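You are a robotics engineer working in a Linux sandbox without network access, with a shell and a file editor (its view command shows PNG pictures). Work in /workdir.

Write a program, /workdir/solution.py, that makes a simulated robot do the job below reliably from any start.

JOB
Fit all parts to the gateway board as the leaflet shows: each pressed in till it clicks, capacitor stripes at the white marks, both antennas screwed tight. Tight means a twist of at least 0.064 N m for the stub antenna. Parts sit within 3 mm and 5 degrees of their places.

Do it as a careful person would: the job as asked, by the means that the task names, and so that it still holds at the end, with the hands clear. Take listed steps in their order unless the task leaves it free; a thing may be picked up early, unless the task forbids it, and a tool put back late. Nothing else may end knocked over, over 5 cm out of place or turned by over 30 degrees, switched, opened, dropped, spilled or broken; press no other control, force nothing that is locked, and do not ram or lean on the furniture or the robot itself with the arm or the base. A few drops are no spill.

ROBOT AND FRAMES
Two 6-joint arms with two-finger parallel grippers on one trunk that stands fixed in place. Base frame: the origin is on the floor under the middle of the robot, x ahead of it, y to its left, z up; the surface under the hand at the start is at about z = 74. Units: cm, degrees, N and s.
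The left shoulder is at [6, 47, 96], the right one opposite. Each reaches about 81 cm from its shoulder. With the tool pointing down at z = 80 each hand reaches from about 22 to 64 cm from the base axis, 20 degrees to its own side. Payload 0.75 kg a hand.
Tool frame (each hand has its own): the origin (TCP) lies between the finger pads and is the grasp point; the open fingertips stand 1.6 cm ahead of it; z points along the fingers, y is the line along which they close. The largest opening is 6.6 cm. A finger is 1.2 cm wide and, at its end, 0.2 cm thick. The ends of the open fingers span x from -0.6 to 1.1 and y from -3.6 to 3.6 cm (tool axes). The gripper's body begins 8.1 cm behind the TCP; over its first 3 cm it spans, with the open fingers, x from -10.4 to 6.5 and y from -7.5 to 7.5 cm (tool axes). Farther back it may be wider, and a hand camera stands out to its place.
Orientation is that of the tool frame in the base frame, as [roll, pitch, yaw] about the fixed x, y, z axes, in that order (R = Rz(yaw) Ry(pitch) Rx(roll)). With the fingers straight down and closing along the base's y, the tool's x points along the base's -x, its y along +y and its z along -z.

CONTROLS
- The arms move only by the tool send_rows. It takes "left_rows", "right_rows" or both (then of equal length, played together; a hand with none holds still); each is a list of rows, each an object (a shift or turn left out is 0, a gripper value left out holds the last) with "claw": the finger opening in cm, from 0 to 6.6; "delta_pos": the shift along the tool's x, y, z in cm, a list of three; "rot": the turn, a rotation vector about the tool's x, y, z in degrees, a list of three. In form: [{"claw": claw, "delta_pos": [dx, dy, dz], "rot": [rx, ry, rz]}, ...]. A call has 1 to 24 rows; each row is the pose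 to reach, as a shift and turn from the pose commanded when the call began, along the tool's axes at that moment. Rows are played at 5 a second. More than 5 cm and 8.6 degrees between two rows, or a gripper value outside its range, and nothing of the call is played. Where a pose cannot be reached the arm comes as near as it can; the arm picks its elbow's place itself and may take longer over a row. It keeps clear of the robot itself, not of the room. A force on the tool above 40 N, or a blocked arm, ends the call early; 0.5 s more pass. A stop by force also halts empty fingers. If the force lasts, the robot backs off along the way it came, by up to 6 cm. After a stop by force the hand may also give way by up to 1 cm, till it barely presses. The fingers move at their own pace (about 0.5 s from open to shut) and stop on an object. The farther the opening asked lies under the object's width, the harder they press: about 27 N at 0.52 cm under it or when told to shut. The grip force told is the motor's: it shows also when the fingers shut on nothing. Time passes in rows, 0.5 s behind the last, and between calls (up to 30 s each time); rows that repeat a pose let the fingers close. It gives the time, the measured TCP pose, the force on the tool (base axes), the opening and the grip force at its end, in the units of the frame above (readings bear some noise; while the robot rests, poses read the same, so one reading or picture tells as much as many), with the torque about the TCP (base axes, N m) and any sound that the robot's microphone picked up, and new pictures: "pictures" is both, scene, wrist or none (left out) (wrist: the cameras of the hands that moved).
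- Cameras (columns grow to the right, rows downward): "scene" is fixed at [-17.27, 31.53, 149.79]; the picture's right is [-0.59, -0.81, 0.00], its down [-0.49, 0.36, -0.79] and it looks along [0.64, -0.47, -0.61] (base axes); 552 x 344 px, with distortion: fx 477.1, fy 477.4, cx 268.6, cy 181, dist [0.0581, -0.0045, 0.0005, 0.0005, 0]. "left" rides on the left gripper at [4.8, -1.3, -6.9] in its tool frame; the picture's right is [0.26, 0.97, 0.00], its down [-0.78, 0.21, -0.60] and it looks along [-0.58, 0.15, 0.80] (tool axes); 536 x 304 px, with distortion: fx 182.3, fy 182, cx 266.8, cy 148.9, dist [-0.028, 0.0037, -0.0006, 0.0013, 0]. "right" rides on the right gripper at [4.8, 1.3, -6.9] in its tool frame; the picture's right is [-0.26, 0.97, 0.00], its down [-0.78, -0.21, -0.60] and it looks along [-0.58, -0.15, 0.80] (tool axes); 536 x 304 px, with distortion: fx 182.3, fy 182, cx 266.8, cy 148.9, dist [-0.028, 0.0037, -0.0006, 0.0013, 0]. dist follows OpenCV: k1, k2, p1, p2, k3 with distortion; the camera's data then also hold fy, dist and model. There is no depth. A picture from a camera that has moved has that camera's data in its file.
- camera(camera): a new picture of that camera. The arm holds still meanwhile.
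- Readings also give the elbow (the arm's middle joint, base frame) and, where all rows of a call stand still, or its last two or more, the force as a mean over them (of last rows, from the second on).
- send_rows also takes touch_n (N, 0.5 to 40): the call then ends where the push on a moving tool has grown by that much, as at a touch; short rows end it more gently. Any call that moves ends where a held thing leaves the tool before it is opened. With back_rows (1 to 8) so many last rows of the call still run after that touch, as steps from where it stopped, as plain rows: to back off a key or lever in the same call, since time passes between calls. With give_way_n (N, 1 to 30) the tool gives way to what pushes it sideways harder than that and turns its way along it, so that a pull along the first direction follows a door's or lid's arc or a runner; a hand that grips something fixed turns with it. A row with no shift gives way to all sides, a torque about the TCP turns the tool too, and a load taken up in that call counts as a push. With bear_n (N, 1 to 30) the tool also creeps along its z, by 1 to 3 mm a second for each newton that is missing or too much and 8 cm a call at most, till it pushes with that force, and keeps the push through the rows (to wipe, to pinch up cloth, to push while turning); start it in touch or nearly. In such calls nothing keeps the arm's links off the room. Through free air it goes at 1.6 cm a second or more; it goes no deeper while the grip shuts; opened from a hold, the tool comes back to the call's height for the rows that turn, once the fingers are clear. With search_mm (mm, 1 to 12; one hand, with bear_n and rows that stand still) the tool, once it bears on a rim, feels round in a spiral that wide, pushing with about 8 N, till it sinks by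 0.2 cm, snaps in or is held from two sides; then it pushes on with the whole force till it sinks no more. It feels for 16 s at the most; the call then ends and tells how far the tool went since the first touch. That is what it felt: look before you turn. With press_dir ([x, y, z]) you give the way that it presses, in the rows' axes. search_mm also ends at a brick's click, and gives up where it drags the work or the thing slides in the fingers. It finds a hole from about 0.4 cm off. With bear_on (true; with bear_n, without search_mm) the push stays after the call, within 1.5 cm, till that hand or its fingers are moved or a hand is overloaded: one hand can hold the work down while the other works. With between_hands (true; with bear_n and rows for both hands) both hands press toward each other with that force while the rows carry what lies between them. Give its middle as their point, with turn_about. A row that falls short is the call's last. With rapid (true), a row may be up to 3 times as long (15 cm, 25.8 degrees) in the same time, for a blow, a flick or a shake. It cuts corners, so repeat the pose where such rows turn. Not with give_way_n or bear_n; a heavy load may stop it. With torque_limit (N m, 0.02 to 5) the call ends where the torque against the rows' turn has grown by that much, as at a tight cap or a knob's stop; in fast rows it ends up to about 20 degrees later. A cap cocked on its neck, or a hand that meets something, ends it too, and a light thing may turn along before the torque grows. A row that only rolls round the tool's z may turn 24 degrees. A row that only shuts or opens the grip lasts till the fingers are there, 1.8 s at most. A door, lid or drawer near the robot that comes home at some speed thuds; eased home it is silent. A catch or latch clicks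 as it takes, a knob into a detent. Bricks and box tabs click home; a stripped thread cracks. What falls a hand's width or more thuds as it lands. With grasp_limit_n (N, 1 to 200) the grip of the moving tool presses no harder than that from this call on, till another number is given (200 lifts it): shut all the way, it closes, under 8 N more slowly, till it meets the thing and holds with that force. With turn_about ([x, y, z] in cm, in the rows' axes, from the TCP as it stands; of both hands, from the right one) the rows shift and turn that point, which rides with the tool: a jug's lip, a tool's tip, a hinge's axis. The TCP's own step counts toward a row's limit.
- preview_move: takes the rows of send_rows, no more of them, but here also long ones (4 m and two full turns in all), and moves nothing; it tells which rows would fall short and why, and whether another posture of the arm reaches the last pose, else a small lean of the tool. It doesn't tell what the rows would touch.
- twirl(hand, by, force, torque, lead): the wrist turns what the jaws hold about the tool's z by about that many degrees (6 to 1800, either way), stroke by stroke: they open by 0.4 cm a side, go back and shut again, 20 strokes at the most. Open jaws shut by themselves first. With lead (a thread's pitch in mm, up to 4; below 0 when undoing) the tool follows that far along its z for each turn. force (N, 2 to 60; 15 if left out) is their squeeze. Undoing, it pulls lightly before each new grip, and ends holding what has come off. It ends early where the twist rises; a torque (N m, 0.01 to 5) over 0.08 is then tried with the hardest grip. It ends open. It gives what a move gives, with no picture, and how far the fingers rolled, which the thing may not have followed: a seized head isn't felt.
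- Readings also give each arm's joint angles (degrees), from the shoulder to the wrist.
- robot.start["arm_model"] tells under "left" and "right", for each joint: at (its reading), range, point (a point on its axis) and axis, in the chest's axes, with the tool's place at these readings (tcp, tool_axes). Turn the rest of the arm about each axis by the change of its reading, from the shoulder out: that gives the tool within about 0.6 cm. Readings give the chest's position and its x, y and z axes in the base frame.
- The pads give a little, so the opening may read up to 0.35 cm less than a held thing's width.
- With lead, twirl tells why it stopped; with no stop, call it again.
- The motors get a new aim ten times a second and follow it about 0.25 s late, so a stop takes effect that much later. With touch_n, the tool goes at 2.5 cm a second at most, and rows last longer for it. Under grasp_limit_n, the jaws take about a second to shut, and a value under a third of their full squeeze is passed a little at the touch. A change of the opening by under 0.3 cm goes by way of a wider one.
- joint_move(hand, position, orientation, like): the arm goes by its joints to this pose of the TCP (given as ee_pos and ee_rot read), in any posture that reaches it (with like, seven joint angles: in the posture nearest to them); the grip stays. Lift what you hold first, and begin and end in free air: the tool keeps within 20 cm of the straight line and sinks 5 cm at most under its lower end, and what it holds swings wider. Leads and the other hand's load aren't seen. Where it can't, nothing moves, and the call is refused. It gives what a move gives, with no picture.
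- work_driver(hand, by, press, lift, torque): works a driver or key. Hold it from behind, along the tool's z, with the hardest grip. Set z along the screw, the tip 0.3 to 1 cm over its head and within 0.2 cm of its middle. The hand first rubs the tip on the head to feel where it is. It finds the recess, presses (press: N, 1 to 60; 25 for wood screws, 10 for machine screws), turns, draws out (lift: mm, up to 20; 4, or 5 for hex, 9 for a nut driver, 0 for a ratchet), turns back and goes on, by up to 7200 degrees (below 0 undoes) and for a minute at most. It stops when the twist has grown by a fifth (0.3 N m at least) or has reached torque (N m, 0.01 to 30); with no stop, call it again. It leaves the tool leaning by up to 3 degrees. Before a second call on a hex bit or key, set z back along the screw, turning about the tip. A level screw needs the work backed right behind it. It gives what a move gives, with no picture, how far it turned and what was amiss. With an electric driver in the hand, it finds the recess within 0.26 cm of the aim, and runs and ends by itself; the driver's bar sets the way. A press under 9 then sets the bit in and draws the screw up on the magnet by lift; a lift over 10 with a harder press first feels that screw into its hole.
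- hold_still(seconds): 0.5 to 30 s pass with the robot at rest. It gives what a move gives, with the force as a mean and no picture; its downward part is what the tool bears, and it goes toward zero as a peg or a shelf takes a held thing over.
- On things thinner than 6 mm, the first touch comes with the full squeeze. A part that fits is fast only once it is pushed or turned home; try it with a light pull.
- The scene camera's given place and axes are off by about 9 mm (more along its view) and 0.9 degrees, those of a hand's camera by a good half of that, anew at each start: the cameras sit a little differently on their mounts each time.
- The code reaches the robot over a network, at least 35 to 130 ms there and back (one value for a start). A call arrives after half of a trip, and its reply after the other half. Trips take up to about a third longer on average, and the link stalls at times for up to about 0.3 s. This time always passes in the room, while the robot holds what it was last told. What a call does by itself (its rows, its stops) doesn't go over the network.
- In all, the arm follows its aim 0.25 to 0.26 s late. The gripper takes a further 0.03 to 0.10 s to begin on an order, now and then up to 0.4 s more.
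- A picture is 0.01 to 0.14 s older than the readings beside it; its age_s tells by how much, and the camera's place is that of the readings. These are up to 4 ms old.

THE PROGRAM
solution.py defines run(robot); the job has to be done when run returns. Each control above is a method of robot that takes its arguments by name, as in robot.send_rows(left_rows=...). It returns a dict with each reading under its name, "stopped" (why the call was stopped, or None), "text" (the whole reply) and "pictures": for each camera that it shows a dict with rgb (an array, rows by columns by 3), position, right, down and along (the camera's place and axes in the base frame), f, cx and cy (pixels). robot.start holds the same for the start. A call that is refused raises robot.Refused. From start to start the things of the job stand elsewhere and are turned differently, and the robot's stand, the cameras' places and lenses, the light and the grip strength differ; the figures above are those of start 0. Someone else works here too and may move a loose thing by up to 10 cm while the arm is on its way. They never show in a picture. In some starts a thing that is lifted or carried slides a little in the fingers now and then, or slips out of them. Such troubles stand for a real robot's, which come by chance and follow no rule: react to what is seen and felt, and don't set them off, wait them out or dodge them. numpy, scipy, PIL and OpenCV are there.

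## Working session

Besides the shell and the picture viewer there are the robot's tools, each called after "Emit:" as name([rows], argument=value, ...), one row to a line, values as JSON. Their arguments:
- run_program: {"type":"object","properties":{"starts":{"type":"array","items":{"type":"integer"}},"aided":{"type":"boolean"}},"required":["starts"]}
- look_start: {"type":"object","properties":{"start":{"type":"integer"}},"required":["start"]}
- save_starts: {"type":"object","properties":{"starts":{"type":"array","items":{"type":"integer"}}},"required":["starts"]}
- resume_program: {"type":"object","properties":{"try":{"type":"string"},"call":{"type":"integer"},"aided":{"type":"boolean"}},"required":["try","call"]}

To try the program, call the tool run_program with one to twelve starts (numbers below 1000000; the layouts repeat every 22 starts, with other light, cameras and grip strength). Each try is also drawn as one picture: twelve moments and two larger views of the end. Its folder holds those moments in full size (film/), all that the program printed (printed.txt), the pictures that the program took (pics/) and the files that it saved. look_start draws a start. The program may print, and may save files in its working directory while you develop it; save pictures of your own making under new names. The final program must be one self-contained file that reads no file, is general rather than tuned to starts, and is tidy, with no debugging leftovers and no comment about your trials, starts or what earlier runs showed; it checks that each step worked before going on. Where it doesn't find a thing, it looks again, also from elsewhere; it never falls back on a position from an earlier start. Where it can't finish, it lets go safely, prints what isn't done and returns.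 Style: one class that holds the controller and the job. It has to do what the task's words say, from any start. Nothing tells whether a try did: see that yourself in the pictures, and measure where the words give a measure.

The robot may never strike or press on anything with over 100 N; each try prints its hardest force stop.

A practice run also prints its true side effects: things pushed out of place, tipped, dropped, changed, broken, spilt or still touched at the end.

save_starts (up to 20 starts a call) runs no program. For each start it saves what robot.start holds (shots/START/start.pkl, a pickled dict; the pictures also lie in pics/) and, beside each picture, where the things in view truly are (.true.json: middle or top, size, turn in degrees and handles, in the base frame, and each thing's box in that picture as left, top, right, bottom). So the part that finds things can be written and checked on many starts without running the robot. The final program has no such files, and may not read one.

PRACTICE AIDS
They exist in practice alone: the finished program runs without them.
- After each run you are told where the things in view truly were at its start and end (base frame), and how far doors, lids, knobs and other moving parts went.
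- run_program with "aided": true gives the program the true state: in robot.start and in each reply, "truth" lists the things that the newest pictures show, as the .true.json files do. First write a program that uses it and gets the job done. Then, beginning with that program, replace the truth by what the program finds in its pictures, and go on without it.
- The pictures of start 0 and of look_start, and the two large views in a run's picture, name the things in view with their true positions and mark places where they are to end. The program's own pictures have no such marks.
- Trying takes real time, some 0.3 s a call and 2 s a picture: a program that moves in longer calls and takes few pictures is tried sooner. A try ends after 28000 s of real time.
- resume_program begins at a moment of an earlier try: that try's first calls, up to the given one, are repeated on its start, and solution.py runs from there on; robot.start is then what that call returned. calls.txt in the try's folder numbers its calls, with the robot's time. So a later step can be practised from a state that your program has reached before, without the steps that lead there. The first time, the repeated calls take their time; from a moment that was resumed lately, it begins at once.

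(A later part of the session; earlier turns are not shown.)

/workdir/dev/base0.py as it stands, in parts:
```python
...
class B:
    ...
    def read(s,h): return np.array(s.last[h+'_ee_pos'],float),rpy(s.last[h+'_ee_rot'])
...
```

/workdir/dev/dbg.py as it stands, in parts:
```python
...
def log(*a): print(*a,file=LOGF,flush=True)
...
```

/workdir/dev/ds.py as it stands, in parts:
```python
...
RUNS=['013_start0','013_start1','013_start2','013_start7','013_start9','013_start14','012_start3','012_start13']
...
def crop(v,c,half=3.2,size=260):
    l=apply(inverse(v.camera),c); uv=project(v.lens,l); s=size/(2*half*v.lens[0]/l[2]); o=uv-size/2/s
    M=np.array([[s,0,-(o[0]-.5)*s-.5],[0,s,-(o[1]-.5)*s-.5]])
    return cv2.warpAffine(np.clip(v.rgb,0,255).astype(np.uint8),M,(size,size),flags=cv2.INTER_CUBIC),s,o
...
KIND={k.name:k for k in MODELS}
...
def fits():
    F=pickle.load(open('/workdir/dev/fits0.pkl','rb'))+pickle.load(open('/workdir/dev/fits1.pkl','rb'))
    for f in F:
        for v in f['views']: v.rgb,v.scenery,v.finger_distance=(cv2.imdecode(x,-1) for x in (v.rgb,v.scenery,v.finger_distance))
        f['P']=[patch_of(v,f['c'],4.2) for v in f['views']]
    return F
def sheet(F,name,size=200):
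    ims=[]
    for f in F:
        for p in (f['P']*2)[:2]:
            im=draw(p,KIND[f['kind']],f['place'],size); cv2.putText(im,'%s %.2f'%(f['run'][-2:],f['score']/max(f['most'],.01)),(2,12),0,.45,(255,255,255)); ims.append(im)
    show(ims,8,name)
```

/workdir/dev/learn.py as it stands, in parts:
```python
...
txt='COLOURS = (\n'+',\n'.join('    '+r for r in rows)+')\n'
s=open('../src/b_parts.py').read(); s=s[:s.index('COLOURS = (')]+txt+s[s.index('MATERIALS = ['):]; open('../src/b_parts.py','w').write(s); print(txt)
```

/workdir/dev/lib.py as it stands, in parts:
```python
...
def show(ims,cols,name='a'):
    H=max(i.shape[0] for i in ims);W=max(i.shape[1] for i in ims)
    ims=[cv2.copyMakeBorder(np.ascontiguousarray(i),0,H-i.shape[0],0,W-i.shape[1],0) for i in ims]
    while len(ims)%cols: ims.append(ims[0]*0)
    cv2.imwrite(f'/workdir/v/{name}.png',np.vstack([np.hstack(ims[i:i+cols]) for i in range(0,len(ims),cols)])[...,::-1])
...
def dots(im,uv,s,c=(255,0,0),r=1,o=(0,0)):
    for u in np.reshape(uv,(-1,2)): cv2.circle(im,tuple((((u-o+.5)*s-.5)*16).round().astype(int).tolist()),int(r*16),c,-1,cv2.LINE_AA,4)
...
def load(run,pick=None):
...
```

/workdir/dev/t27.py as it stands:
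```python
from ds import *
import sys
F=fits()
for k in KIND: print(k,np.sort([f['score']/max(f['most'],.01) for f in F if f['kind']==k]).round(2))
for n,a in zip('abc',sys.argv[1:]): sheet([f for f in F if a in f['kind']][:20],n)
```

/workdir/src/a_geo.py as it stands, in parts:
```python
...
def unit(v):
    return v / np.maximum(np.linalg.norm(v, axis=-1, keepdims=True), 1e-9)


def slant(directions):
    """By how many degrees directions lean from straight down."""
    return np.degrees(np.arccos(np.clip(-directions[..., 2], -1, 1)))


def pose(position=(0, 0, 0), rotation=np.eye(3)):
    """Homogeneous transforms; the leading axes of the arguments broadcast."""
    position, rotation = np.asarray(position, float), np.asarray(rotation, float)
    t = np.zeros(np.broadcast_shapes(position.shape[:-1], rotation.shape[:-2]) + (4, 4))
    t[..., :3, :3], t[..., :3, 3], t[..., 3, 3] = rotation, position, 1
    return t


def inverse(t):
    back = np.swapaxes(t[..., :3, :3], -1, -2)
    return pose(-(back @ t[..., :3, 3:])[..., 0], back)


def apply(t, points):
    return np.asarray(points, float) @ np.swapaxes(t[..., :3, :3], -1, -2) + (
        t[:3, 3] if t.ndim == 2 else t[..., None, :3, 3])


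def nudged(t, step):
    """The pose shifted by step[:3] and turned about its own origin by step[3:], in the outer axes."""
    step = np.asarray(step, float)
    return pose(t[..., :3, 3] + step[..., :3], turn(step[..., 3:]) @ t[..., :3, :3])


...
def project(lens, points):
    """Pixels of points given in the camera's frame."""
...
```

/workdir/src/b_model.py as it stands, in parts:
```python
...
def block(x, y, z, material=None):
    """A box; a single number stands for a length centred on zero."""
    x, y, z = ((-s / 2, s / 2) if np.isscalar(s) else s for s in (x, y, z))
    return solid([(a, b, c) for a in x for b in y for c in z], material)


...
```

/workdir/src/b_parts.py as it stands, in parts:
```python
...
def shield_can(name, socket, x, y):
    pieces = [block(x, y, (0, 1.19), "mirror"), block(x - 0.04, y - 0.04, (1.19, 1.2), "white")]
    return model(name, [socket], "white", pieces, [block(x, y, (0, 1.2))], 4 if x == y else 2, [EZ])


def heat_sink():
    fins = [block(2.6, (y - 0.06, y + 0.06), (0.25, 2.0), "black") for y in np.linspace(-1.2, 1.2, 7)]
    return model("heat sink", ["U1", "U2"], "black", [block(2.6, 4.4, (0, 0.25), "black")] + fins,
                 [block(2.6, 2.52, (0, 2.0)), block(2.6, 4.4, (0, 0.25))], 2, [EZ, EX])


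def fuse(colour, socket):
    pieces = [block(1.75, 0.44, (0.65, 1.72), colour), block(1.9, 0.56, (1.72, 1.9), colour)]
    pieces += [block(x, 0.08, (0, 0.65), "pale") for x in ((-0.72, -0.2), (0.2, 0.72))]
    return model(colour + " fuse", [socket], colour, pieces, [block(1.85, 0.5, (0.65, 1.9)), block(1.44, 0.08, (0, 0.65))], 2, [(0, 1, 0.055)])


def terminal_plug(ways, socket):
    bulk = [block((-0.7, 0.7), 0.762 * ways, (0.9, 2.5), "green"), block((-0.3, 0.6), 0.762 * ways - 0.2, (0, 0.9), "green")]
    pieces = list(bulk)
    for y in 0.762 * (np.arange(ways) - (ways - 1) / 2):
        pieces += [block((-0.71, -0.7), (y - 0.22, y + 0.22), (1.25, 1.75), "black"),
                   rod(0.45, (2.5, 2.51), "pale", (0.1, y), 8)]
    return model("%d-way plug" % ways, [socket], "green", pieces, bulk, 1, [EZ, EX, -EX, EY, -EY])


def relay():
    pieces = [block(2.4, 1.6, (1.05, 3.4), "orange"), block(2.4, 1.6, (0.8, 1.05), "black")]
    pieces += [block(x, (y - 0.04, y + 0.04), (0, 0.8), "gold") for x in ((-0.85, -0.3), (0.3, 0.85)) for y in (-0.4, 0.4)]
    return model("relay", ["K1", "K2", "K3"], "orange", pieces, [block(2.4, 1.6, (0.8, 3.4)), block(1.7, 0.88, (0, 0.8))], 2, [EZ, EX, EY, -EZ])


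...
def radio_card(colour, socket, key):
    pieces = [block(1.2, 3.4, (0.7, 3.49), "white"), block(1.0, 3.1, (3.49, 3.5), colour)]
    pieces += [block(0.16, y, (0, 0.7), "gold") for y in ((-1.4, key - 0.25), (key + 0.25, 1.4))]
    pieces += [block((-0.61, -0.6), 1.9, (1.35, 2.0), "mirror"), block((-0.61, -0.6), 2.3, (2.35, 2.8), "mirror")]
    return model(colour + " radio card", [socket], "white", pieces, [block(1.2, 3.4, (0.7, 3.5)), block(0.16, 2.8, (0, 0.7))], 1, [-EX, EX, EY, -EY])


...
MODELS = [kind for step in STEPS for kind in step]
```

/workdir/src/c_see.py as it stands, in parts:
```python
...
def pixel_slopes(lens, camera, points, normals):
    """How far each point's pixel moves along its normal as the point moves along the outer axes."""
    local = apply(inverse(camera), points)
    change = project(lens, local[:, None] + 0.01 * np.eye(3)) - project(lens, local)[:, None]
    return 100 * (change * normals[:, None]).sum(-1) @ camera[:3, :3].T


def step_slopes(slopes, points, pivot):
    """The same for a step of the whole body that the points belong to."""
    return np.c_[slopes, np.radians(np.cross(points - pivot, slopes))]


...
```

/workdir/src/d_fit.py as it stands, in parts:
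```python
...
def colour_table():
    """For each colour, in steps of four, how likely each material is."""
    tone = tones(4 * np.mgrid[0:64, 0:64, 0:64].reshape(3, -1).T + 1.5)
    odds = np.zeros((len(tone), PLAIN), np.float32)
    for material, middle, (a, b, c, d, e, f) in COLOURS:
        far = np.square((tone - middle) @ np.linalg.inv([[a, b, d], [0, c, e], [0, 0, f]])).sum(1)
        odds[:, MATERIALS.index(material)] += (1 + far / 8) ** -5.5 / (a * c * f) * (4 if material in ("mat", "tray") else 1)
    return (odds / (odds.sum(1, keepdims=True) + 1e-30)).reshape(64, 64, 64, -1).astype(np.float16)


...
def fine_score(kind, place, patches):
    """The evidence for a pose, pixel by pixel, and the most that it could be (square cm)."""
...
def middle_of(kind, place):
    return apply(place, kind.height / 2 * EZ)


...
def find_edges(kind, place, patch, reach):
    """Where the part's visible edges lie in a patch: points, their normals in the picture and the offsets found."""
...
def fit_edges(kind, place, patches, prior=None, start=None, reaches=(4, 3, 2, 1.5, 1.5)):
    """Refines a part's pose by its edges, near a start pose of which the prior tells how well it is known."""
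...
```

View /workdir/v/a.png

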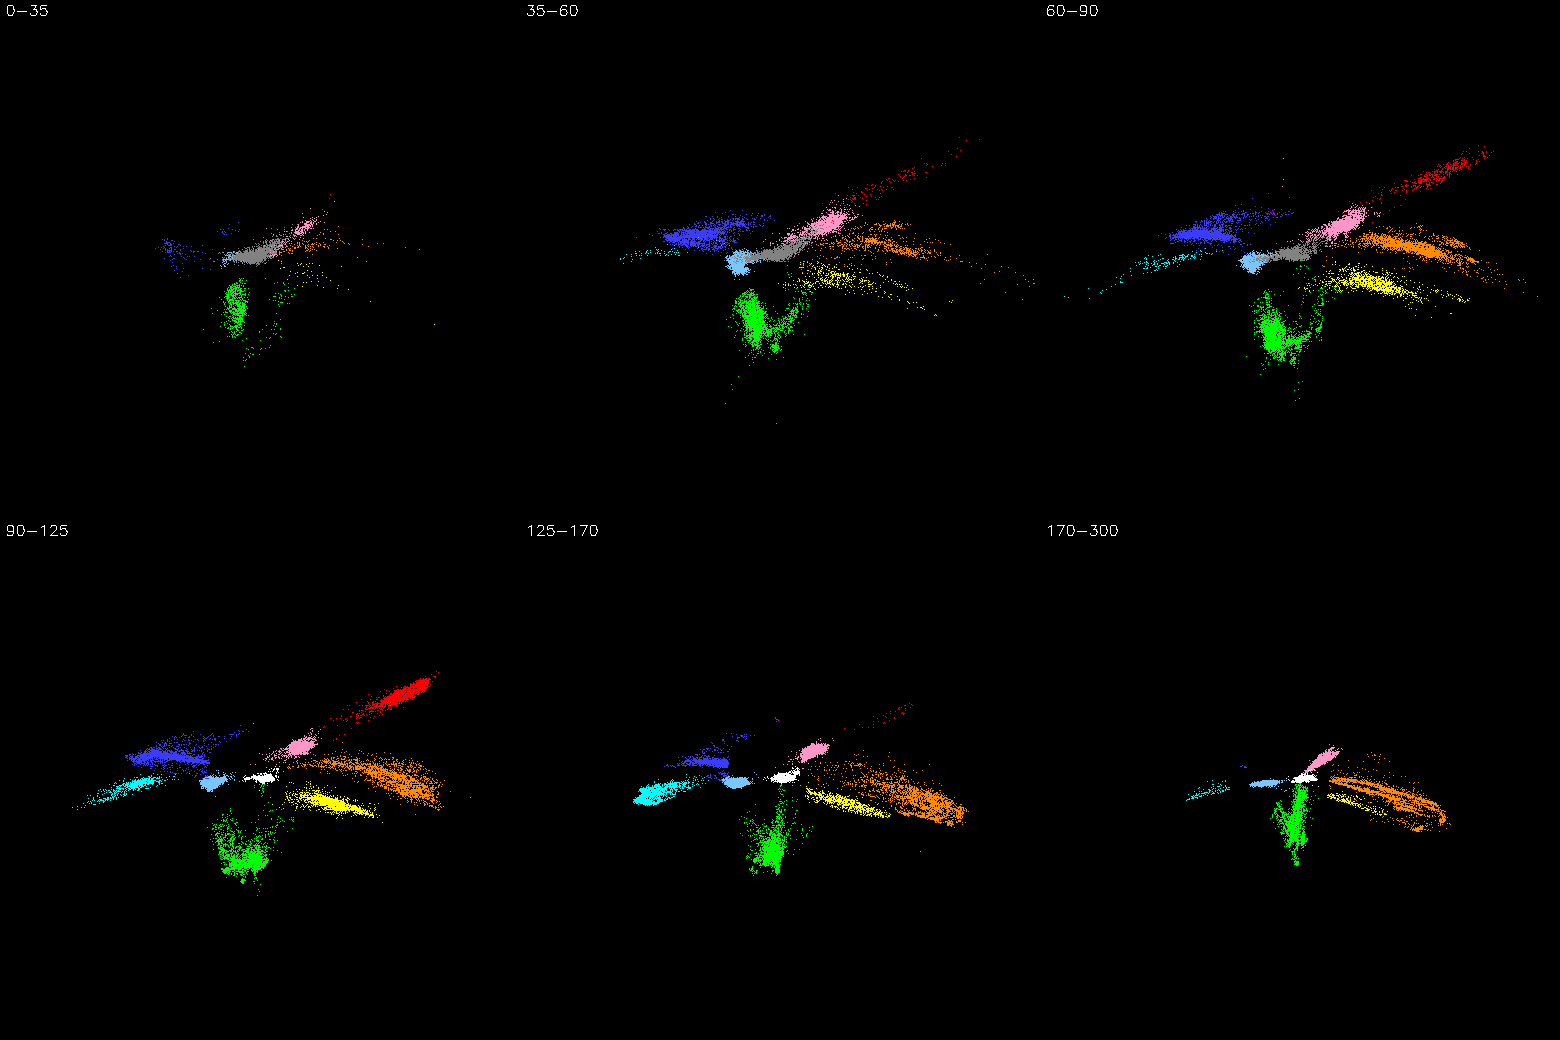

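```bash
cd /workdir; python - <<'E'
import re
s=open('src/b_parts.py').read()
s=re.sub(r'\("purple", \(.*\)\)\)\n','("purple", (-12, 38, 58), (8.0, 0.0, 11.0, 0.0, 0.0, 30.0)))\n',s)
open('src/b_parts.py','w').write(s)
s=open('src/d_fit.py').read()
s=s.replace(''' * (4 if material in ("mat", "tray") else 1)
''','''
    odds[:, :2] *= np.clip(np.exp((tone[:, 2:] - 55) / 15), 0.05, 4)
''')
open('src/d_fit.py','w').write(s)
E
cd dev;  (python t26.py 0 & python t26.py 1; wait); python t27.py sink anten card
cat > t32.py <<'E'
# mean offset of each face of each piece, from edge residuals (joint fit with poses)
from ds import *
import sys
F=fits()
for k in MODELS:
    if len(sys.argv)>1 and not any(a in k.name for a in sys.argv[1:]): continue
    G=[f for f in F if f['kind'].split()[-1]==k.name.split()[-1] and (f['kind']==k.name or 'fuse' in k.name) and f['score']/f['most']>.45]
    # parameters: per piece and per outward axis (+-x,+-y,+-z)
    n=len(k.pieces)*6; H=np.zeros((n,n)); g=np.zeros(n)
    for f in G:
        kk=KIND[f['kind']]; pl=fit_edges(kk,f['place'],f['P'])[0]; J=[];e=[]
        for p in f['P']:
            pts,nr,er,tr,idx=find_edges(kk,pl,p,2); sl=pixel_slopes(p.lens,p.camera,pts,nr); loc=sl@pl[:3,:3]; D=np.zeros((len(idx),n))
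            for r,i in enumerate(idx):
                N=kk.edges.normals[i]; pc=kk.edges.pieces[i]; rnd=len(kk.pieces[pc].planes)>8
                if N[0]@N[1]>.5: mv=[unit(N.sum(0))]; N=mv
                else: mv=np.linalg.pinv(N).T
                for nn,m in zip(N,mv):
                    ax=np.abs(nn).argmax(); col=2*ax+(nn[ax]>0)
                    if rnd and ax<2: col=1
                    D[r,pc*6+col]+=loc[r]@m
            J.append(np.c_[step_slopes(sl,pts,middle_of(kk,pl)),D]*tr[:,None]); e.append(er*tr)
        J=np.concatenate(J); e=np.concatenate(e); w=1/(1+(e/1.2)**2); A=(J.T*w)@J; b=J.T@(w*e); Ai=np.linalg.inv(A[:6,:6]+1e-3*np.eye(6))
        H+=A[6:,6:]-A[6:,:6]@Ai@A[:6,6:]; g+=b[6:]-A[6:,:6]@Ai@b[:6]
    x=np.linalg.solve(H+100*np.eye(n),g); print(k.name,len(G))
    for i,b in enumerate(k.pieces):
        lo,hi=b.vertices.min(0),b.vertices.max(0); d=x[i*6:i*6+6]; inf=np.diag(H)[i*6:i*6+6]
        if inf.max()>500 and (i<4 or 'plug' not in k.name): print('  ',b.material,' '.join('%s[%.2f %s, %.2f %s]'%(a,lo[j],'%+.2f'%-d[2*j] if inf[2*j]>500 else '',hi[j],'%+.2f'%d[2*j+1] if inf[2*j+1]>500 else '') for j,a in enumerate('xyz')))
E
python t32.py
```

```text
0.7843774513287671
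0.8857628946933335
medium can [0.73 0.81 0.85 0.86 0.87 0.87 0.91 0.95]
small can [0.84 0.9  0.91 0.91 0.95 0.96 0.96 0.96]
long can [0.91 0.91 0.91 0.91 0.92 0.96 0.96 0.97]
heat sink [0.59 0.62 0.63 0.63 0.64 0.64 0.65 0.68 0.69 0.71 0.72 0.77 0.77 0.79 0.79 0.79]
red fuse [0.3  0.32 0.55 0.62 0.7  0.74 0.74 0.8 ]
blue fuse [0.34 0.43 0.51 0.55 0.63 0.83 0.85 0.85]
3-way plug [0.65 0.77 0.77 0.77 0.77 0.82 0.83 0.87]
4-way plug [0.56 0.66 0.76 0.77 0.81 0.83 0.87 0.92]
5-way plug [0.76 0.81 0.81 0.82 0.82 0.82 0.86 0.96]
relay [0.61 0.69 0.71 0.73 0.73 0.75 0.75 0.75 0.76 0.76 0.77 0.77 0.77 0.78 0.78 0.8  0.81 0.82 0.82 0.83 0.83 0.84 0.85 0.86]
capacitor [-0.1   0.01  0.49  0.49  0.57  0.58  0.58  0.59  0.62  0.7   0.71  0.72  0.73  0.74  0.78  0.79]
orange radio card [0.41 0.68 0.74 0.75 0.76 0.78 0.87]
purple radio card [0.7  0.74 0.77 0.89 0.89]
antenna [0.3  0.53 0.59 0.6  0.61 0.61 0.62 0.63 0.63 0.63 0.63 0.65 0.65 0.68 0.69 0.76]
medium can 8
   mirror x[-1.45 +0.02, 1.45 -0.02] y[-1.85 +0.02, 1.85 -0.02] z[0.00 +0.00, 1.19 +0.00]
   white x[-1.43 -0.00, 1.43 +0.00] y[-1.83 -0.00, 1.83 +0.01] z[1.19 +0.00, 1.20 -0.01]
small can 8
   mirror x[-1.35 +0.01, 1.35 -0.01] y[-1.35 +0.02, 1.35 -0.02] z[0.00 +0.04, 1.19 -0.01]
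   white x[-1.33 -0.01, 1.33 +0.01] y[-1.33 -0.00, 1.33 +0.01] z[1.19 -0.01, 1.20 -0.02]
long can 8
   mirror x[-1.25 +0.02, 1.25 -0.02] y[-2.45 +0.02, 2.45 -0.02] z[0.00 +0.01, 1.19 +0.00]
   white x[-1.23 -0.01, 1.23 +0.01] y[-2.43 -0.00, 2.43 +0.00] z[1.19 +0.00, 1.20 -0.01]
heat sink 16
   black x[-1.30 +0.00, 1.30 +0.00] y[-2.20 +0.01, 2.20 +0.02] z[0.00 +0.02, 0.25 -0.04]
   black x[-1.30 -0.00, 1.30 +0.01] y[-1.26 +0.04, -1.14 -0.01] z[0.25 , 2.00 -0.00]
   black x[-1.30 -0.02, 1.30 +0.01] y[-0.86 +0.03, -0.74 -0.01] z[0.25 , 2.00 -0.02]
   black x[-1.30 -0.01, 1.30 +0.01] y[-0.46 +0.02, -0.34 -0.00] z[0.25 , 2.00 -0.01]
   black x[-1.30 -0.01, 1.30 +0.01] y[-0.06 +0.01, 0.06 -0.01] z[0.25 , 2.00 -0.01]
   black x[-1.30 -0.00, 1.30 +0.00] y[0.34 +0.01, 0.46 -0.02] z[0.25 , 2.00 -0.01]
   black x[-1.30 -0.01, 1.30 +0.01] y[0.74 -0.00, 0.86 -0.03] z[0.25 , 2.00 +0.01]
   black x[-1.30 -0.00, 1.30 -0.01] y[1.14 -0.00, 1.26 -0.04] z[0.25 , 2.00 +0.06]
red fuse 12
   red x[-0.88 -0.01, 0.88 +0.02] y[-0.22 +0.04, 0.22 -0.04] z[0.65 +0.01, 1.72 ]
   red x[-0.95 +0.02, 0.95 -0.01] y[-0.28 +0.05, 0.28 -0.06] z[1.72 +0.02, 1.90 -0.02]
   pale x[-0.72 -0.00, -0.20 +0.01] y[-0.04 +0.02, 0.04 -0.02] z[0.00 +0.00, 0.65 -0.01]
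   pale x[0.20 -0.01, 0.72 +0.00] y[-0.04 +0.03, 0.04 -0.02] z[0.00 -0.00, 0.65 -0.00]
blue fuse 12
   blue x[-0.88 -0.01, 0.88 +0.02] y[-0.22 +0.04, 0.22 -0.04] z[0.65 +0.01, 1.72 ]
   blue x[-0.95 +0.02, 0.95 -0.01] y[-0.28 +0.05, 0.28 -0.06] z[1.72 +0.02, 1.90 -0.02]
   pale x[-0.72 -0.00, -0.20 +0.01] y[-0.04 +0.02, 0.04 -0.02] z[0.00 +0.00, 0.65 -0.01]
   pale x[0.20 -0.01, 0.72 +0.00] y[-0.04 +0.03, 0.04 -0.02] z[0.00 -0.00, 0.65 -0.00]
3-way plug 8
   green x[-0.70 +0.06, 0.70 -0.01] y[-1.14 +0.02, 1.14 -0.02] z[0.90 -0.02, 2.50 -0.04]
   green x[-0.30 +0.05, 0.60 +0.04] y[-1.04 -0.00, 1.04 -0.01] z[0.00 +0.01, 0.90 ]
   black x[-0.71 +0.02, -0.70 +0.02] y[-0.98 -0.00, -0.54 +0.01] z[1.25 , 1.75 +0.06]
   pale x[-0.12 , 0.33 -0.03] y[-0.99 , -0.54 ] z[2.50 -0.01, 2.51 -0.02]
4-way plug 8
   green x[-0.70 +0.03, 0.70 +0.01] y[-1.52 +0.03, 1.52 -0.02] z[0.90 +0.02, 2.50 +0.02]
   green x[-0.30 +0.04, 0.60 +0.03] y[-1.42 +0.01, 1.42 -0.00] z[0.00 +0.02, 0.90 ]
   black x[-0.71 +0.02, -0.70 +0.00] y[-1.36 , -0.92 ] z[1.25 , 1.75 ]
   pale x[-0.12 , 0.33 -0.03] y[-1.37 , -0.92 ] z[2.50 , 2.51 +0.01]
5-way plug 8
   green x[-0.70 +0.04, 0.70 -0.01] y[-1.91 +0.01, 1.91 -0.04] z[0.90 -0.04, 2.50 -0.05]
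   green x[-0.30 +0.03, 0.60 +0.03] y[-1.80 -0.01, 1.80 -0.01] z[0.00 +0.00, 0.90 ]
   black x[-0.71 +0.02, -0.70 +0.03] y[-1.74 +0.01, -1.30 +0.03] z[1.25 , 1.75 ]
   pale x[-0.12 , 0.33 -0.03] y[-1.75 , -1.30 ] z[2.50 -0.01, 2.51 -0.01]
relay 24
   orange x[-1.20 +0.02, 1.20 -0.02] y[-0.80 +0.02, 0.80 -0.01] z[1.05 +0.01, 3.40 +0.02]
   black x[-1.20 +0.03, 1.20 -0.03] y[-0.80 +0.02, 0.80 -0.03] z[0.80 +0.01, 1.05 +0.02]
   gold x[-0.85 -0.00, -0.30 -0.01] y[-0.44 +0.02, -0.36 -0.03] z[0.00 -0.04, 0.80 +0.02]
   gold x[-0.85 -0.00, -0.30 -0.03] y[0.36 +0.01, 0.44 -0.06] z[0.00 -0.01, 0.80 +0.05]
   gold x[0.30 +0.03, 0.85 -0.01] y[-0.44 +0.05, -0.36 -0.02] z[0.00 -0.03, 0.80 ]
   gold x[0.30 +0.02, 0.85 +0.00] y[0.36 +0.03, 0.44 -0.01] z[0.00 -0.03, 0.80 +0.01]
capacitor 14
   navy x[-1.10 , 1.10 -0.01] y[-1.10 , 1.10 ] z[0.55 +0.04, 3.60 -0.03]
   pale x[-1.10 +0.01, -1.01 +0.01] y[-0.47 , 0.47 ] z[0.55 +0.04, 3.61 -0.01]
   mirror x[-0.85 , 0.85 -0.02] y[-0.85 , 0.85 ] z[3.60 -0.02, 3.61 -0.02]
orange radio card 6
   white x[-0.60 +0.11, 0.60 -0.05] y[-1.70 +0.02, 1.70 -0.01] z[0.70 +0.00, 3.49 -0.01]
   orange x[-0.50 +0.00, 0.50 -0.01] y[-1.55 -0.00, 1.55 ] z[3.49 -0.01, 3.50 -0.02]
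   gold x[-0.08 , 0.08 -0.03] y[-1.40 +0.02, 0.25 +0.01] z[0.00 +0.02, 0.70 +0.00]
   gold x[-0.08 , 0.08 -0.02] y[0.75 +0.03, 1.40 -0.01] z[0.00 +0.01, 0.70 +0.01]
purple radio card 5
   white x[-0.60 +0.04, 0.60 -0.05] y[-1.70 +0.02, 1.70 -0.02] z[0.70 +0.01, 3.49 -0.02]
   purple x[-0.50 , 0.50 ] y[-1.55 , 1.55 ] z[3.49 +0.02, 3.50 -0.01]
   gold x[-0.08 , 0.08 -0.02] y[-1.40 +0.01, -0.75 -0.02] z[0.00 +0.01, 0.70 -0.01]
   gold x[-0.08 +0.04, 0.08 -0.02] y[-0.25 +0.01, 1.40 +0.01] z[0.00 +0.00, 0.70 +0.00]
antenna 15
   black x[-0.57 , 0.57 +0.01] y[-0.57 , 0.57 ] z[1.00 , 5.80 -0.15]
   black x[-0.70 , 0.70 +0.02] y[-0.70 , 0.70 ] z[0.00 +0.07, 1.00 ]
```

```bash
cd /workdir; python - <<'E'
s=open('src/b_parts.py').read()
s=s.replace('block(x - 0.04, y - 0.04, (1.19, 1.2), "white")','block(x - 0.02, y - 0.02, (1.19, 1.2), "white")').replace('block(x, y, (0, 1.19), "mirror")','block(x - 0.02, y - 0.02, (0, 1.19), "mirror")')
s=s.replace('block(2.6, (y - 0.06, y + 0.06), (0.25, 2.0), "black") for y in np.linspace(-1.2, 1.2, 7)','block(2.6, (y - 0.05, y + 0.05), (0.22, 2.0), "black") for y in np.linspace(-1.18, 1.18, 7)').replace('[block(2.6, 4.4, (0, 0.25), "black")]','[block(2.6, 4.4, (0, 0.22), "black")]').replace('block(2.6, 2.52, (0, 2.0))','block(2.6, 2.46, (0, 2.0))')
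s=s.replace('block(1.75, 0.44, (0.65, 1.72), colour), block(1.9, 0.56, (1.72, 1.9), colour)','block(1.78, 0.38, (0.65, 1.72), colour), block(1.88, 0.48, (1.72, 1.88), colour)').replace('block(x, 0.08, (0, 0.65), "pale")','block(x, 0.06, (0, 0.65), "pale")')
s=s.replace('block((-0.7, 0.7), 0.762 * ways, (0.9, 2.5), "green"), block((-0.3, 0.6), 0.762 * ways - 0.2','block((-0.66, 0.69), 0.762 * ways - 0.03, (0.9, 2.49), "green"), block((-0.25, 0.65), 0.762 * ways - 0.2').replace('block((-0.71, -0.7), (y - 0.22, y + 0.22), (1.25, 1.75)','block((-0.67, -0.66), (y - 0.22, y + 0.22), (1.28, 1.8)').replace('(2.5, 2.51)','(2.49, 2.5)')
s=s.replace('block(2.4, 1.6, (1.05, 3.4), "orange"), block(2.4, 1.6, (0.8, 1.05), "black")','block(2.37, 1.57, (1.05, 3.4), "orange"), block(2.37, 1.57, (0.8, 1.05), "black")').replace('(y - 0.04, y + 0.04), (0, 0.8)','(y - 0.03, y + 0.03), (0, 0.8)')
s=s.replace('block(1.2, 3.4, (0.7, 3.49), "white")','block(1.1, 3.37, (0.7, 3.49), "white")').replace('block((-0.61, -0.6)','block((-0.56, -0.55)').replace('[block(1.2, 3.4, (0.7, 3.5))','[block(1.16, 3.4, (0.7, 3.5))').replace('block(1.0, 3.1, (3.49','block(0.95, 3.1, (3.49')
open('src/b_parts.py','w').write(s)
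E
cd dev;  (python t26.py 0 & python t26.py 1; wait); cat > t33.py <<'E'
from ds import *
F=fits(); bad=[]
for r in RUNS:
    L=pickle.load(open(f'../runs/{r}/log.pkl','rb')); T={}
    for d in (L['views'] if 'views' in L else pickle.load(open(f'../runs/{r}/views0.pkl','rb'))):
        for t in d['truth']: T[tuple(t['centre'])]=t
    G=[f for f in F if f['run']==r and tuple(f['c']) in T]; A=np.array([middle_of(KIND[f['kind']],f['place']) for f in G]); B=np.array([f['c'] for f in G])
    res=lambda x:(apply(nudged(pose([50,-20,75]),x)@pose([-50,20,-75]),B)-A).ravel()
    x=least_squares(res,np.zeros(6),loss='cauchy',f_scale=.1).x; e=res(x).reshape(-1,3); print(r,x.round(2),'median err',np.median(np.abs(e),0))
    for f,ee in zip(G,e):
        t=T[tuple(f['c'])]; tilt=slant(-f['place'][:3,2]); R=f['place'][:3,:3]; yaw=np.degrees(np.arctan2(R[1,0],R[0,0])); dy=(yaw-t['yaw']-x[5]+45)%90-45 if t['tilt']<5 else 0
        if np.linalg.norm(ee)>.25 or abs(tilt-t['tilt'])>3 or abs(dy)>2.5: print('   ',f['kind'],ee.round(2),'tilt',tilt.round(),t['tilt'],'dyaw',np.round(dy,1),round(f['score']/f['most'],2)); bad.append(f)
sheet(bad[:20],'a')
E
python t33.py
```

```text
0.8975847931232883
0.9065422086933334
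013_start0 [-0.21 -0.53  0.17 -0.05 -0.33 -0.53] median err [0.042 0.048 0.056]
    heat sink [0.06 0.01 0.01] tilt 6.0 16 dyaw 0 0.74
    relay [ 0.08  0.02 -0.  ] tilt 6.0 0 dyaw 4.6 0.8
    capacitor [0.11 0.18 0.46] tilt 98.0 90 dyaw 0 0.01
    relay [-0.02  0.09  0.06] tilt 6.0 0 dyaw 0.2 0.76
    4-way plug [-0.02 -0.16 -0.06] tilt 7.0 0 dyaw 1.5 0.77
    heat sink [-0.09  0.13 -0.1 ] tilt 7.0 0 dyaw 0.6 0.64
    blue fuse [-0.05 -0.05  0.05] tilt 89.0 86 dyaw 0 0.54
    relay [-0.02  0.02  0.09] tilt 4.0 0 dyaw -0.7 0.88
013_start1 [-0.1  -0.08  0.14 -0.07  0.16  0.01] median err [0.028 0.052 0.043]
    heat sink [0.2  0.07 0.06] tilt 20.0 0 dyaw -0.5 0.76
    relay [0.08 0.04 0.16] tilt 86.0 95 dyaw 0 0.69
    5-way plug [-0.01  0.04 -0.1 ] tilt 4.0 0 dyaw 1.5 0.84
    relay [-0.06 -0.09 -0.03] tilt 6.0 0 dyaw 0.5 0.85
    heat sink [-0.01 -0.09  0.03] tilt 5.0 0 dyaw -0.5 0.65
    4-way plug [-0.09  0.02 -0.35] tilt 137.0 0 dyaw 0.3 0.76
013_start2 [-0.03  0.34  0.21  0.01 -0.13  0.39] median err [0.027 0.05  0.04 ]
    relay [-0.02 -0.02 -0.01] tilt 5.0 0 dyaw 0.3 0.73
    heat sink [ 0.01  0.12 -0.01] tilt 7.0 0 dyaw -9.6 0.68
    4-way plug [ 0.05 -0.06  0.08] tilt 97.0 0 dyaw -0.3 0.57
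    relay [0.04 0.05 0.06] tilt 5.0 0 dyaw -2.0 0.85
    relay [ 0.01 -0.05 -0.05] tilt 1.0 0 dyaw -8.4 0.79
013_start7 [-0.21  0.09  0.16  0.02 -0.03  0.26] median err [0.036 0.046 0.04 ]
    5-way plug [ 0.06 -0.04 -0.04] tilt 97.0 90 dyaw 0 0.98
    relay [-0.02  0.06 -0.07] tilt 4.0 0 dyaw 3.6 0.77
    capacitor [-0.28 -0.19  0.02] tilt 88.0 90 dyaw 0 0.58
    capacitor [-0.25 -0.29  0.08] tilt 88.0 90 dyaw 0 0.72
    relay [-0.06  0.1   0.01] tilt 7.0 0 dyaw 0.7 0.84
    relay [ 0.15 -0.05  0.05] tilt 5.0 0 dyaw -0.4 0.85
    heat sink [-0.03  0.04  0.05] tilt 4.0 0 dyaw 1.5 0.6
    4-way plug [-0.1   0.04 -0.61] tilt 172.0 0 dyaw 3.5 0.85
013_start9 [-0.58 -0.54  0.18 -0.08  0.12 -0.52] median err [0.048 0.038 0.062]
    relay [-0.15  0.03 -0.01] tilt 9.0 0 dyaw -1.9 0.79
    heat sink [0.19 0.04 0.22] tilt 4.0 0 dyaw -8.1 0.71
    capacitor [ 0.31 -0.24 -0.1 ] tilt 82.0 90 dyaw 0 0.58
    4-way plug [-0.03 -0.01 -0.72] tilt 168.0 0 dyaw 2.9 0.72
    relay [ 0.08 -0.18  0.08] tilt 5.0 0 dyaw 0.9 0.8
013_start14 [ 0.19 -0.2   0.19 -0.03 -0.05 -0.32] median err [0.063 0.025 0.07 ]
    relay [-0.07 -0.02  0.11] tilt 6.0 0 dyaw -1.1 0.78
    heat sink [0.12 0.03 0.51] tilt 6.0 8 dyaw 0 0.42
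    capacitor [-0.27 -0.16 -0.24] tilt 133.0 47 dyaw 0 0.49
    relay [-0.14  0.08  0.18] tilt 9.0 0 dyaw -0.8 0.75
    4-way plug [-0.07  0.14 -0.12] tilt 170.0 0 dyaw 4.2 0.88
    medium can [-0.03 -0.02  0.13] tilt 3.0 0 dyaw 0.8 0.85
    relay [ 0.19 -0.06  0.01] tilt 5.0 0 dyaw 3.0 0.8
012_start3 [-0.12 -0.28  0.23  0.07  0.13 -0.4 ] median err [0.041 0.056 0.101]
    heat sink [-0.1   0.06  0.26] tilt 5.0 0 dyaw -28.6 0.58
    purple radio card [-4.39 -0.84 -1.09] tilt 121.0 90 dyaw 0 0.37
    relay [-0.02  0.17  0.  ] tilt 6.0 0 dyaw 2.2 0.83
    capacitor [-0.62 -0.12  0.15] tilt 95.0 90 dyaw 0 -0.1
    relay [ 0.15 -0.06  0.14] tilt 7.0 0 dyaw 0.0 0.86
    4-way plug [-0.03  0.09 -0.1 ] tilt 99.0 90 dyaw 0 0.96
012_start13 [-0.08 -0.99  0.22 -0.02 -0.12 -0.78] median err [0.051 0.049 0.051]
    relay [-0.11  0.02  0.04] tilt 12.0 0 dyaw -2.0 0.76
    capacitor [ 0.04  0.05 -0.05] tilt 114.0 107 dyaw 0 0.7
    capacitor [0.29 0.18 0.5 ] tilt 91.0 65 dyaw 0 0.49
    3-way plug [-0.11 -0.08  0.23] tilt 95.0 51 dyaw 0 0.9
    5-way plug [-0.   -0.06 -0.24] tilt 172.0 0 dyaw 0.3 0.86
    relay [-0.09  0.    0.2 ] tilt 95.0 90 dyaw 0 0.79
    blue fuse [-0.01 -0.02 -0.3 ] tilt 121.0 87 dyaw 0 0.2
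    heat sink [-0.16  0.11  0.21] tilt 8.0 0 dyaw -6.2 0.64
    4-way plug [ 0.16 -0.11 -0.03] tilt 102.0 0 dyaw 9.2 0.76
```

View /workdir/v/a.png

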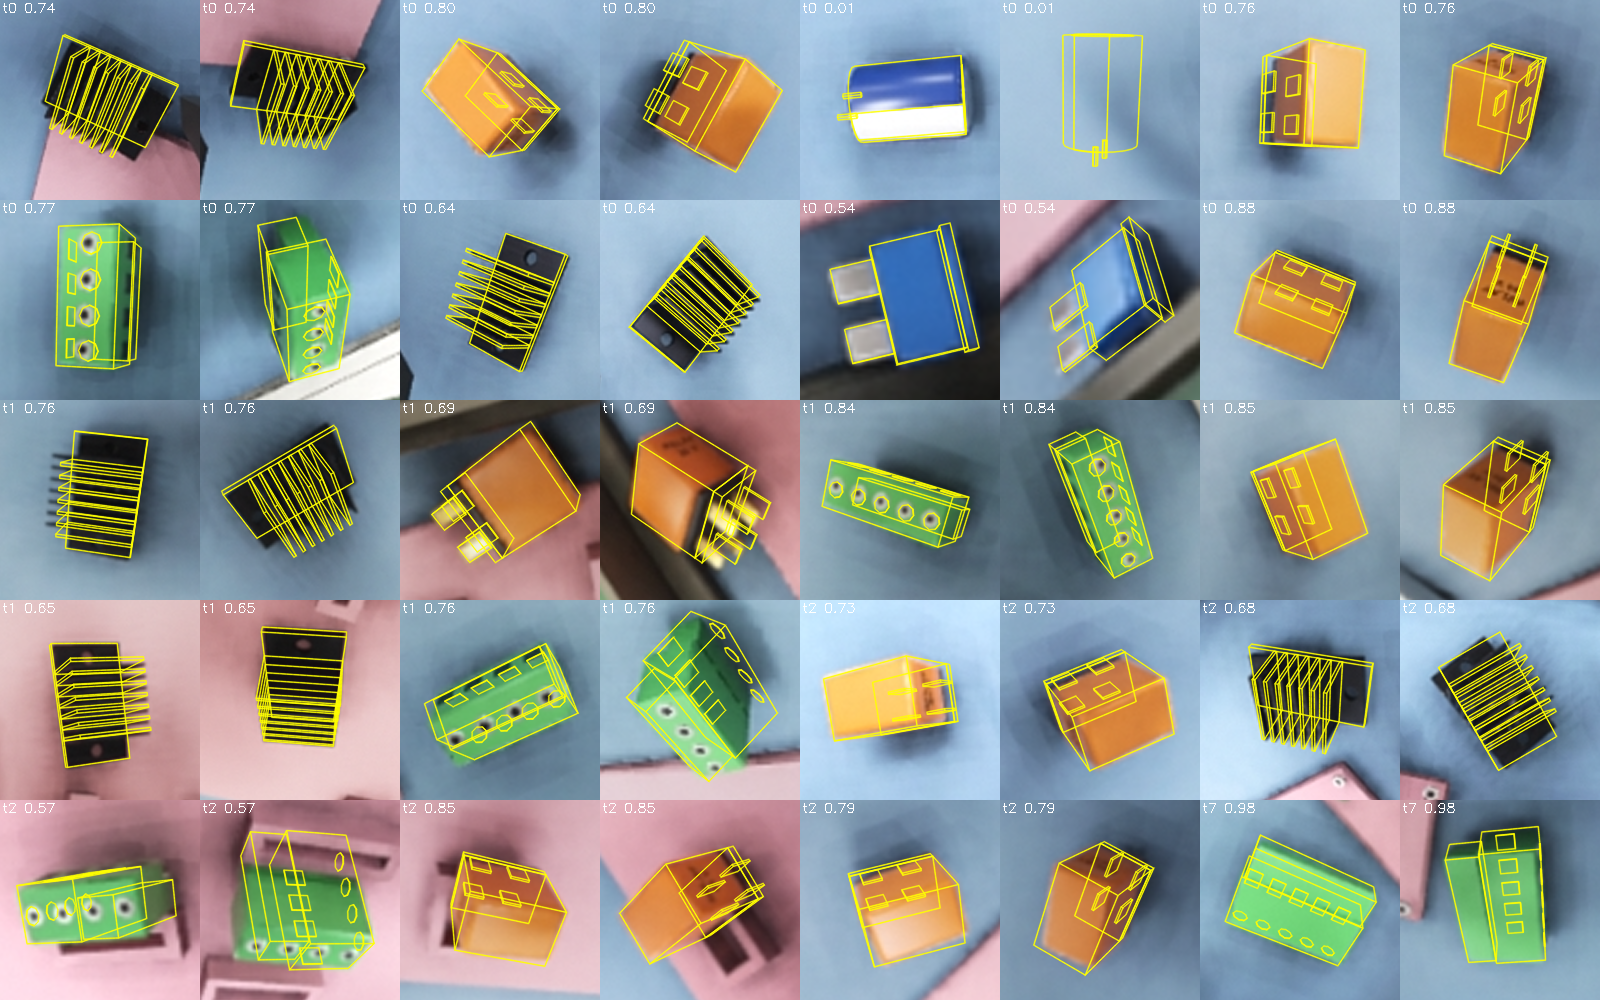

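```bash
cd /workdir/dev; cat > t34.py <<'E'
from ds import *
F=fits(); ims=[]
print(np.sort([apply(f['place'],KIND[f['kind']].hull.vertices)[:,2].mean()-.6 for f in F if 'can' in f['kind']]).round(2))
print(np.sort([middle_of(KIND[f['kind']],f['place'])[2] for f in F if 'fuse' in f['kind']]).round(2))
print(np.sort([f['place'][2,3] for f in F if 'plug' in f['kind'] and f['place'][2,2]>.99]).round(2))
print(np.sort([f['place'][2,3] for f in F if 'relay' in f['kind'] and f['place'][2,2]>.99]).round(2))
G=[f for f in F if f['run']=='013_start0' and f['kind'] in('relay','heat sink')][:4]
for f in G:
    k=KIND[f['kind']]; pl=f['place']
    for it in range(2):
        for p in f['P']:
            im,s,o=crop(p.view,middle_of(k,pl),2.8,400)
            pts,nr,er,tr,idx=find_edges(k,pl,p,2); uv=project(p.view.lens,apply(inverse(p.camera),pts)); dots(im,uv,s,(255,255,0),1.5,o); dots(im,uv+er[:,None]*nr,s,(255,0,0),1.5,o); ims.append(im)
        print(f['kind'],slant(-pl[:3,2]).round(1),fine_score(k,pl,f['P'])); pl=fit_edges(k,pl,f['P'],reaches=(4,4,4,3,3,3,2,2,2,1.5))[0]
show(ims[:12],4)
E
python t34.py
```

```text
[74.09 74.13 74.14 74.15 74.16 74.16 74.16 74.18 74.19 74.21 74.22 74.23 74.26 74.27 74.28 74.33 74.51 74.51 74.54 74.55 74.55 74.58 74.65 74.74]
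[74.35 74.36 74.4  74.43 74.44 74.45 74.46 74.46 74.57 74.61 74.7  74.75 74.87 74.91 74.93 74.94]
[74.14 74.16 74.18 74.18 74.21 74.22 74.23 74.24 74.25 74.26 74.3  74.32 74.71 74.78]
[73.98 74.02 74.1  74.11 74.12 74.13 74.14 74.15 74.16 74.17 74.22 74.25 74.27 74.51 74.61 74.75 74.76]
heat sink 6.1 (np.float64(19.239365810540626), np.float64(26.094374256084457))
heat sink 9.4 (np.float64(18.85846903535349), np.float64(25.041129923992624))
relay 6.4 (np.float64(12.663816623043243), np.float64(15.913776989468483))
relay 7.3 (np.float64(12.52924757546022), np.float64(15.922652930409454))
relay 5.8 (np.float64(11.83303774257016), np.float64(15.637704313957718))
relay 6.0 (np.float64(11.818410171715717), np.float64(15.637889196194344))
heat sink 6.6 (np.float64(15.1909324116967), np.float64(23.865663198723237))
heat sink 7.6 (np.float64(14.972329998643158), np.float64(23.874203098101503))
```

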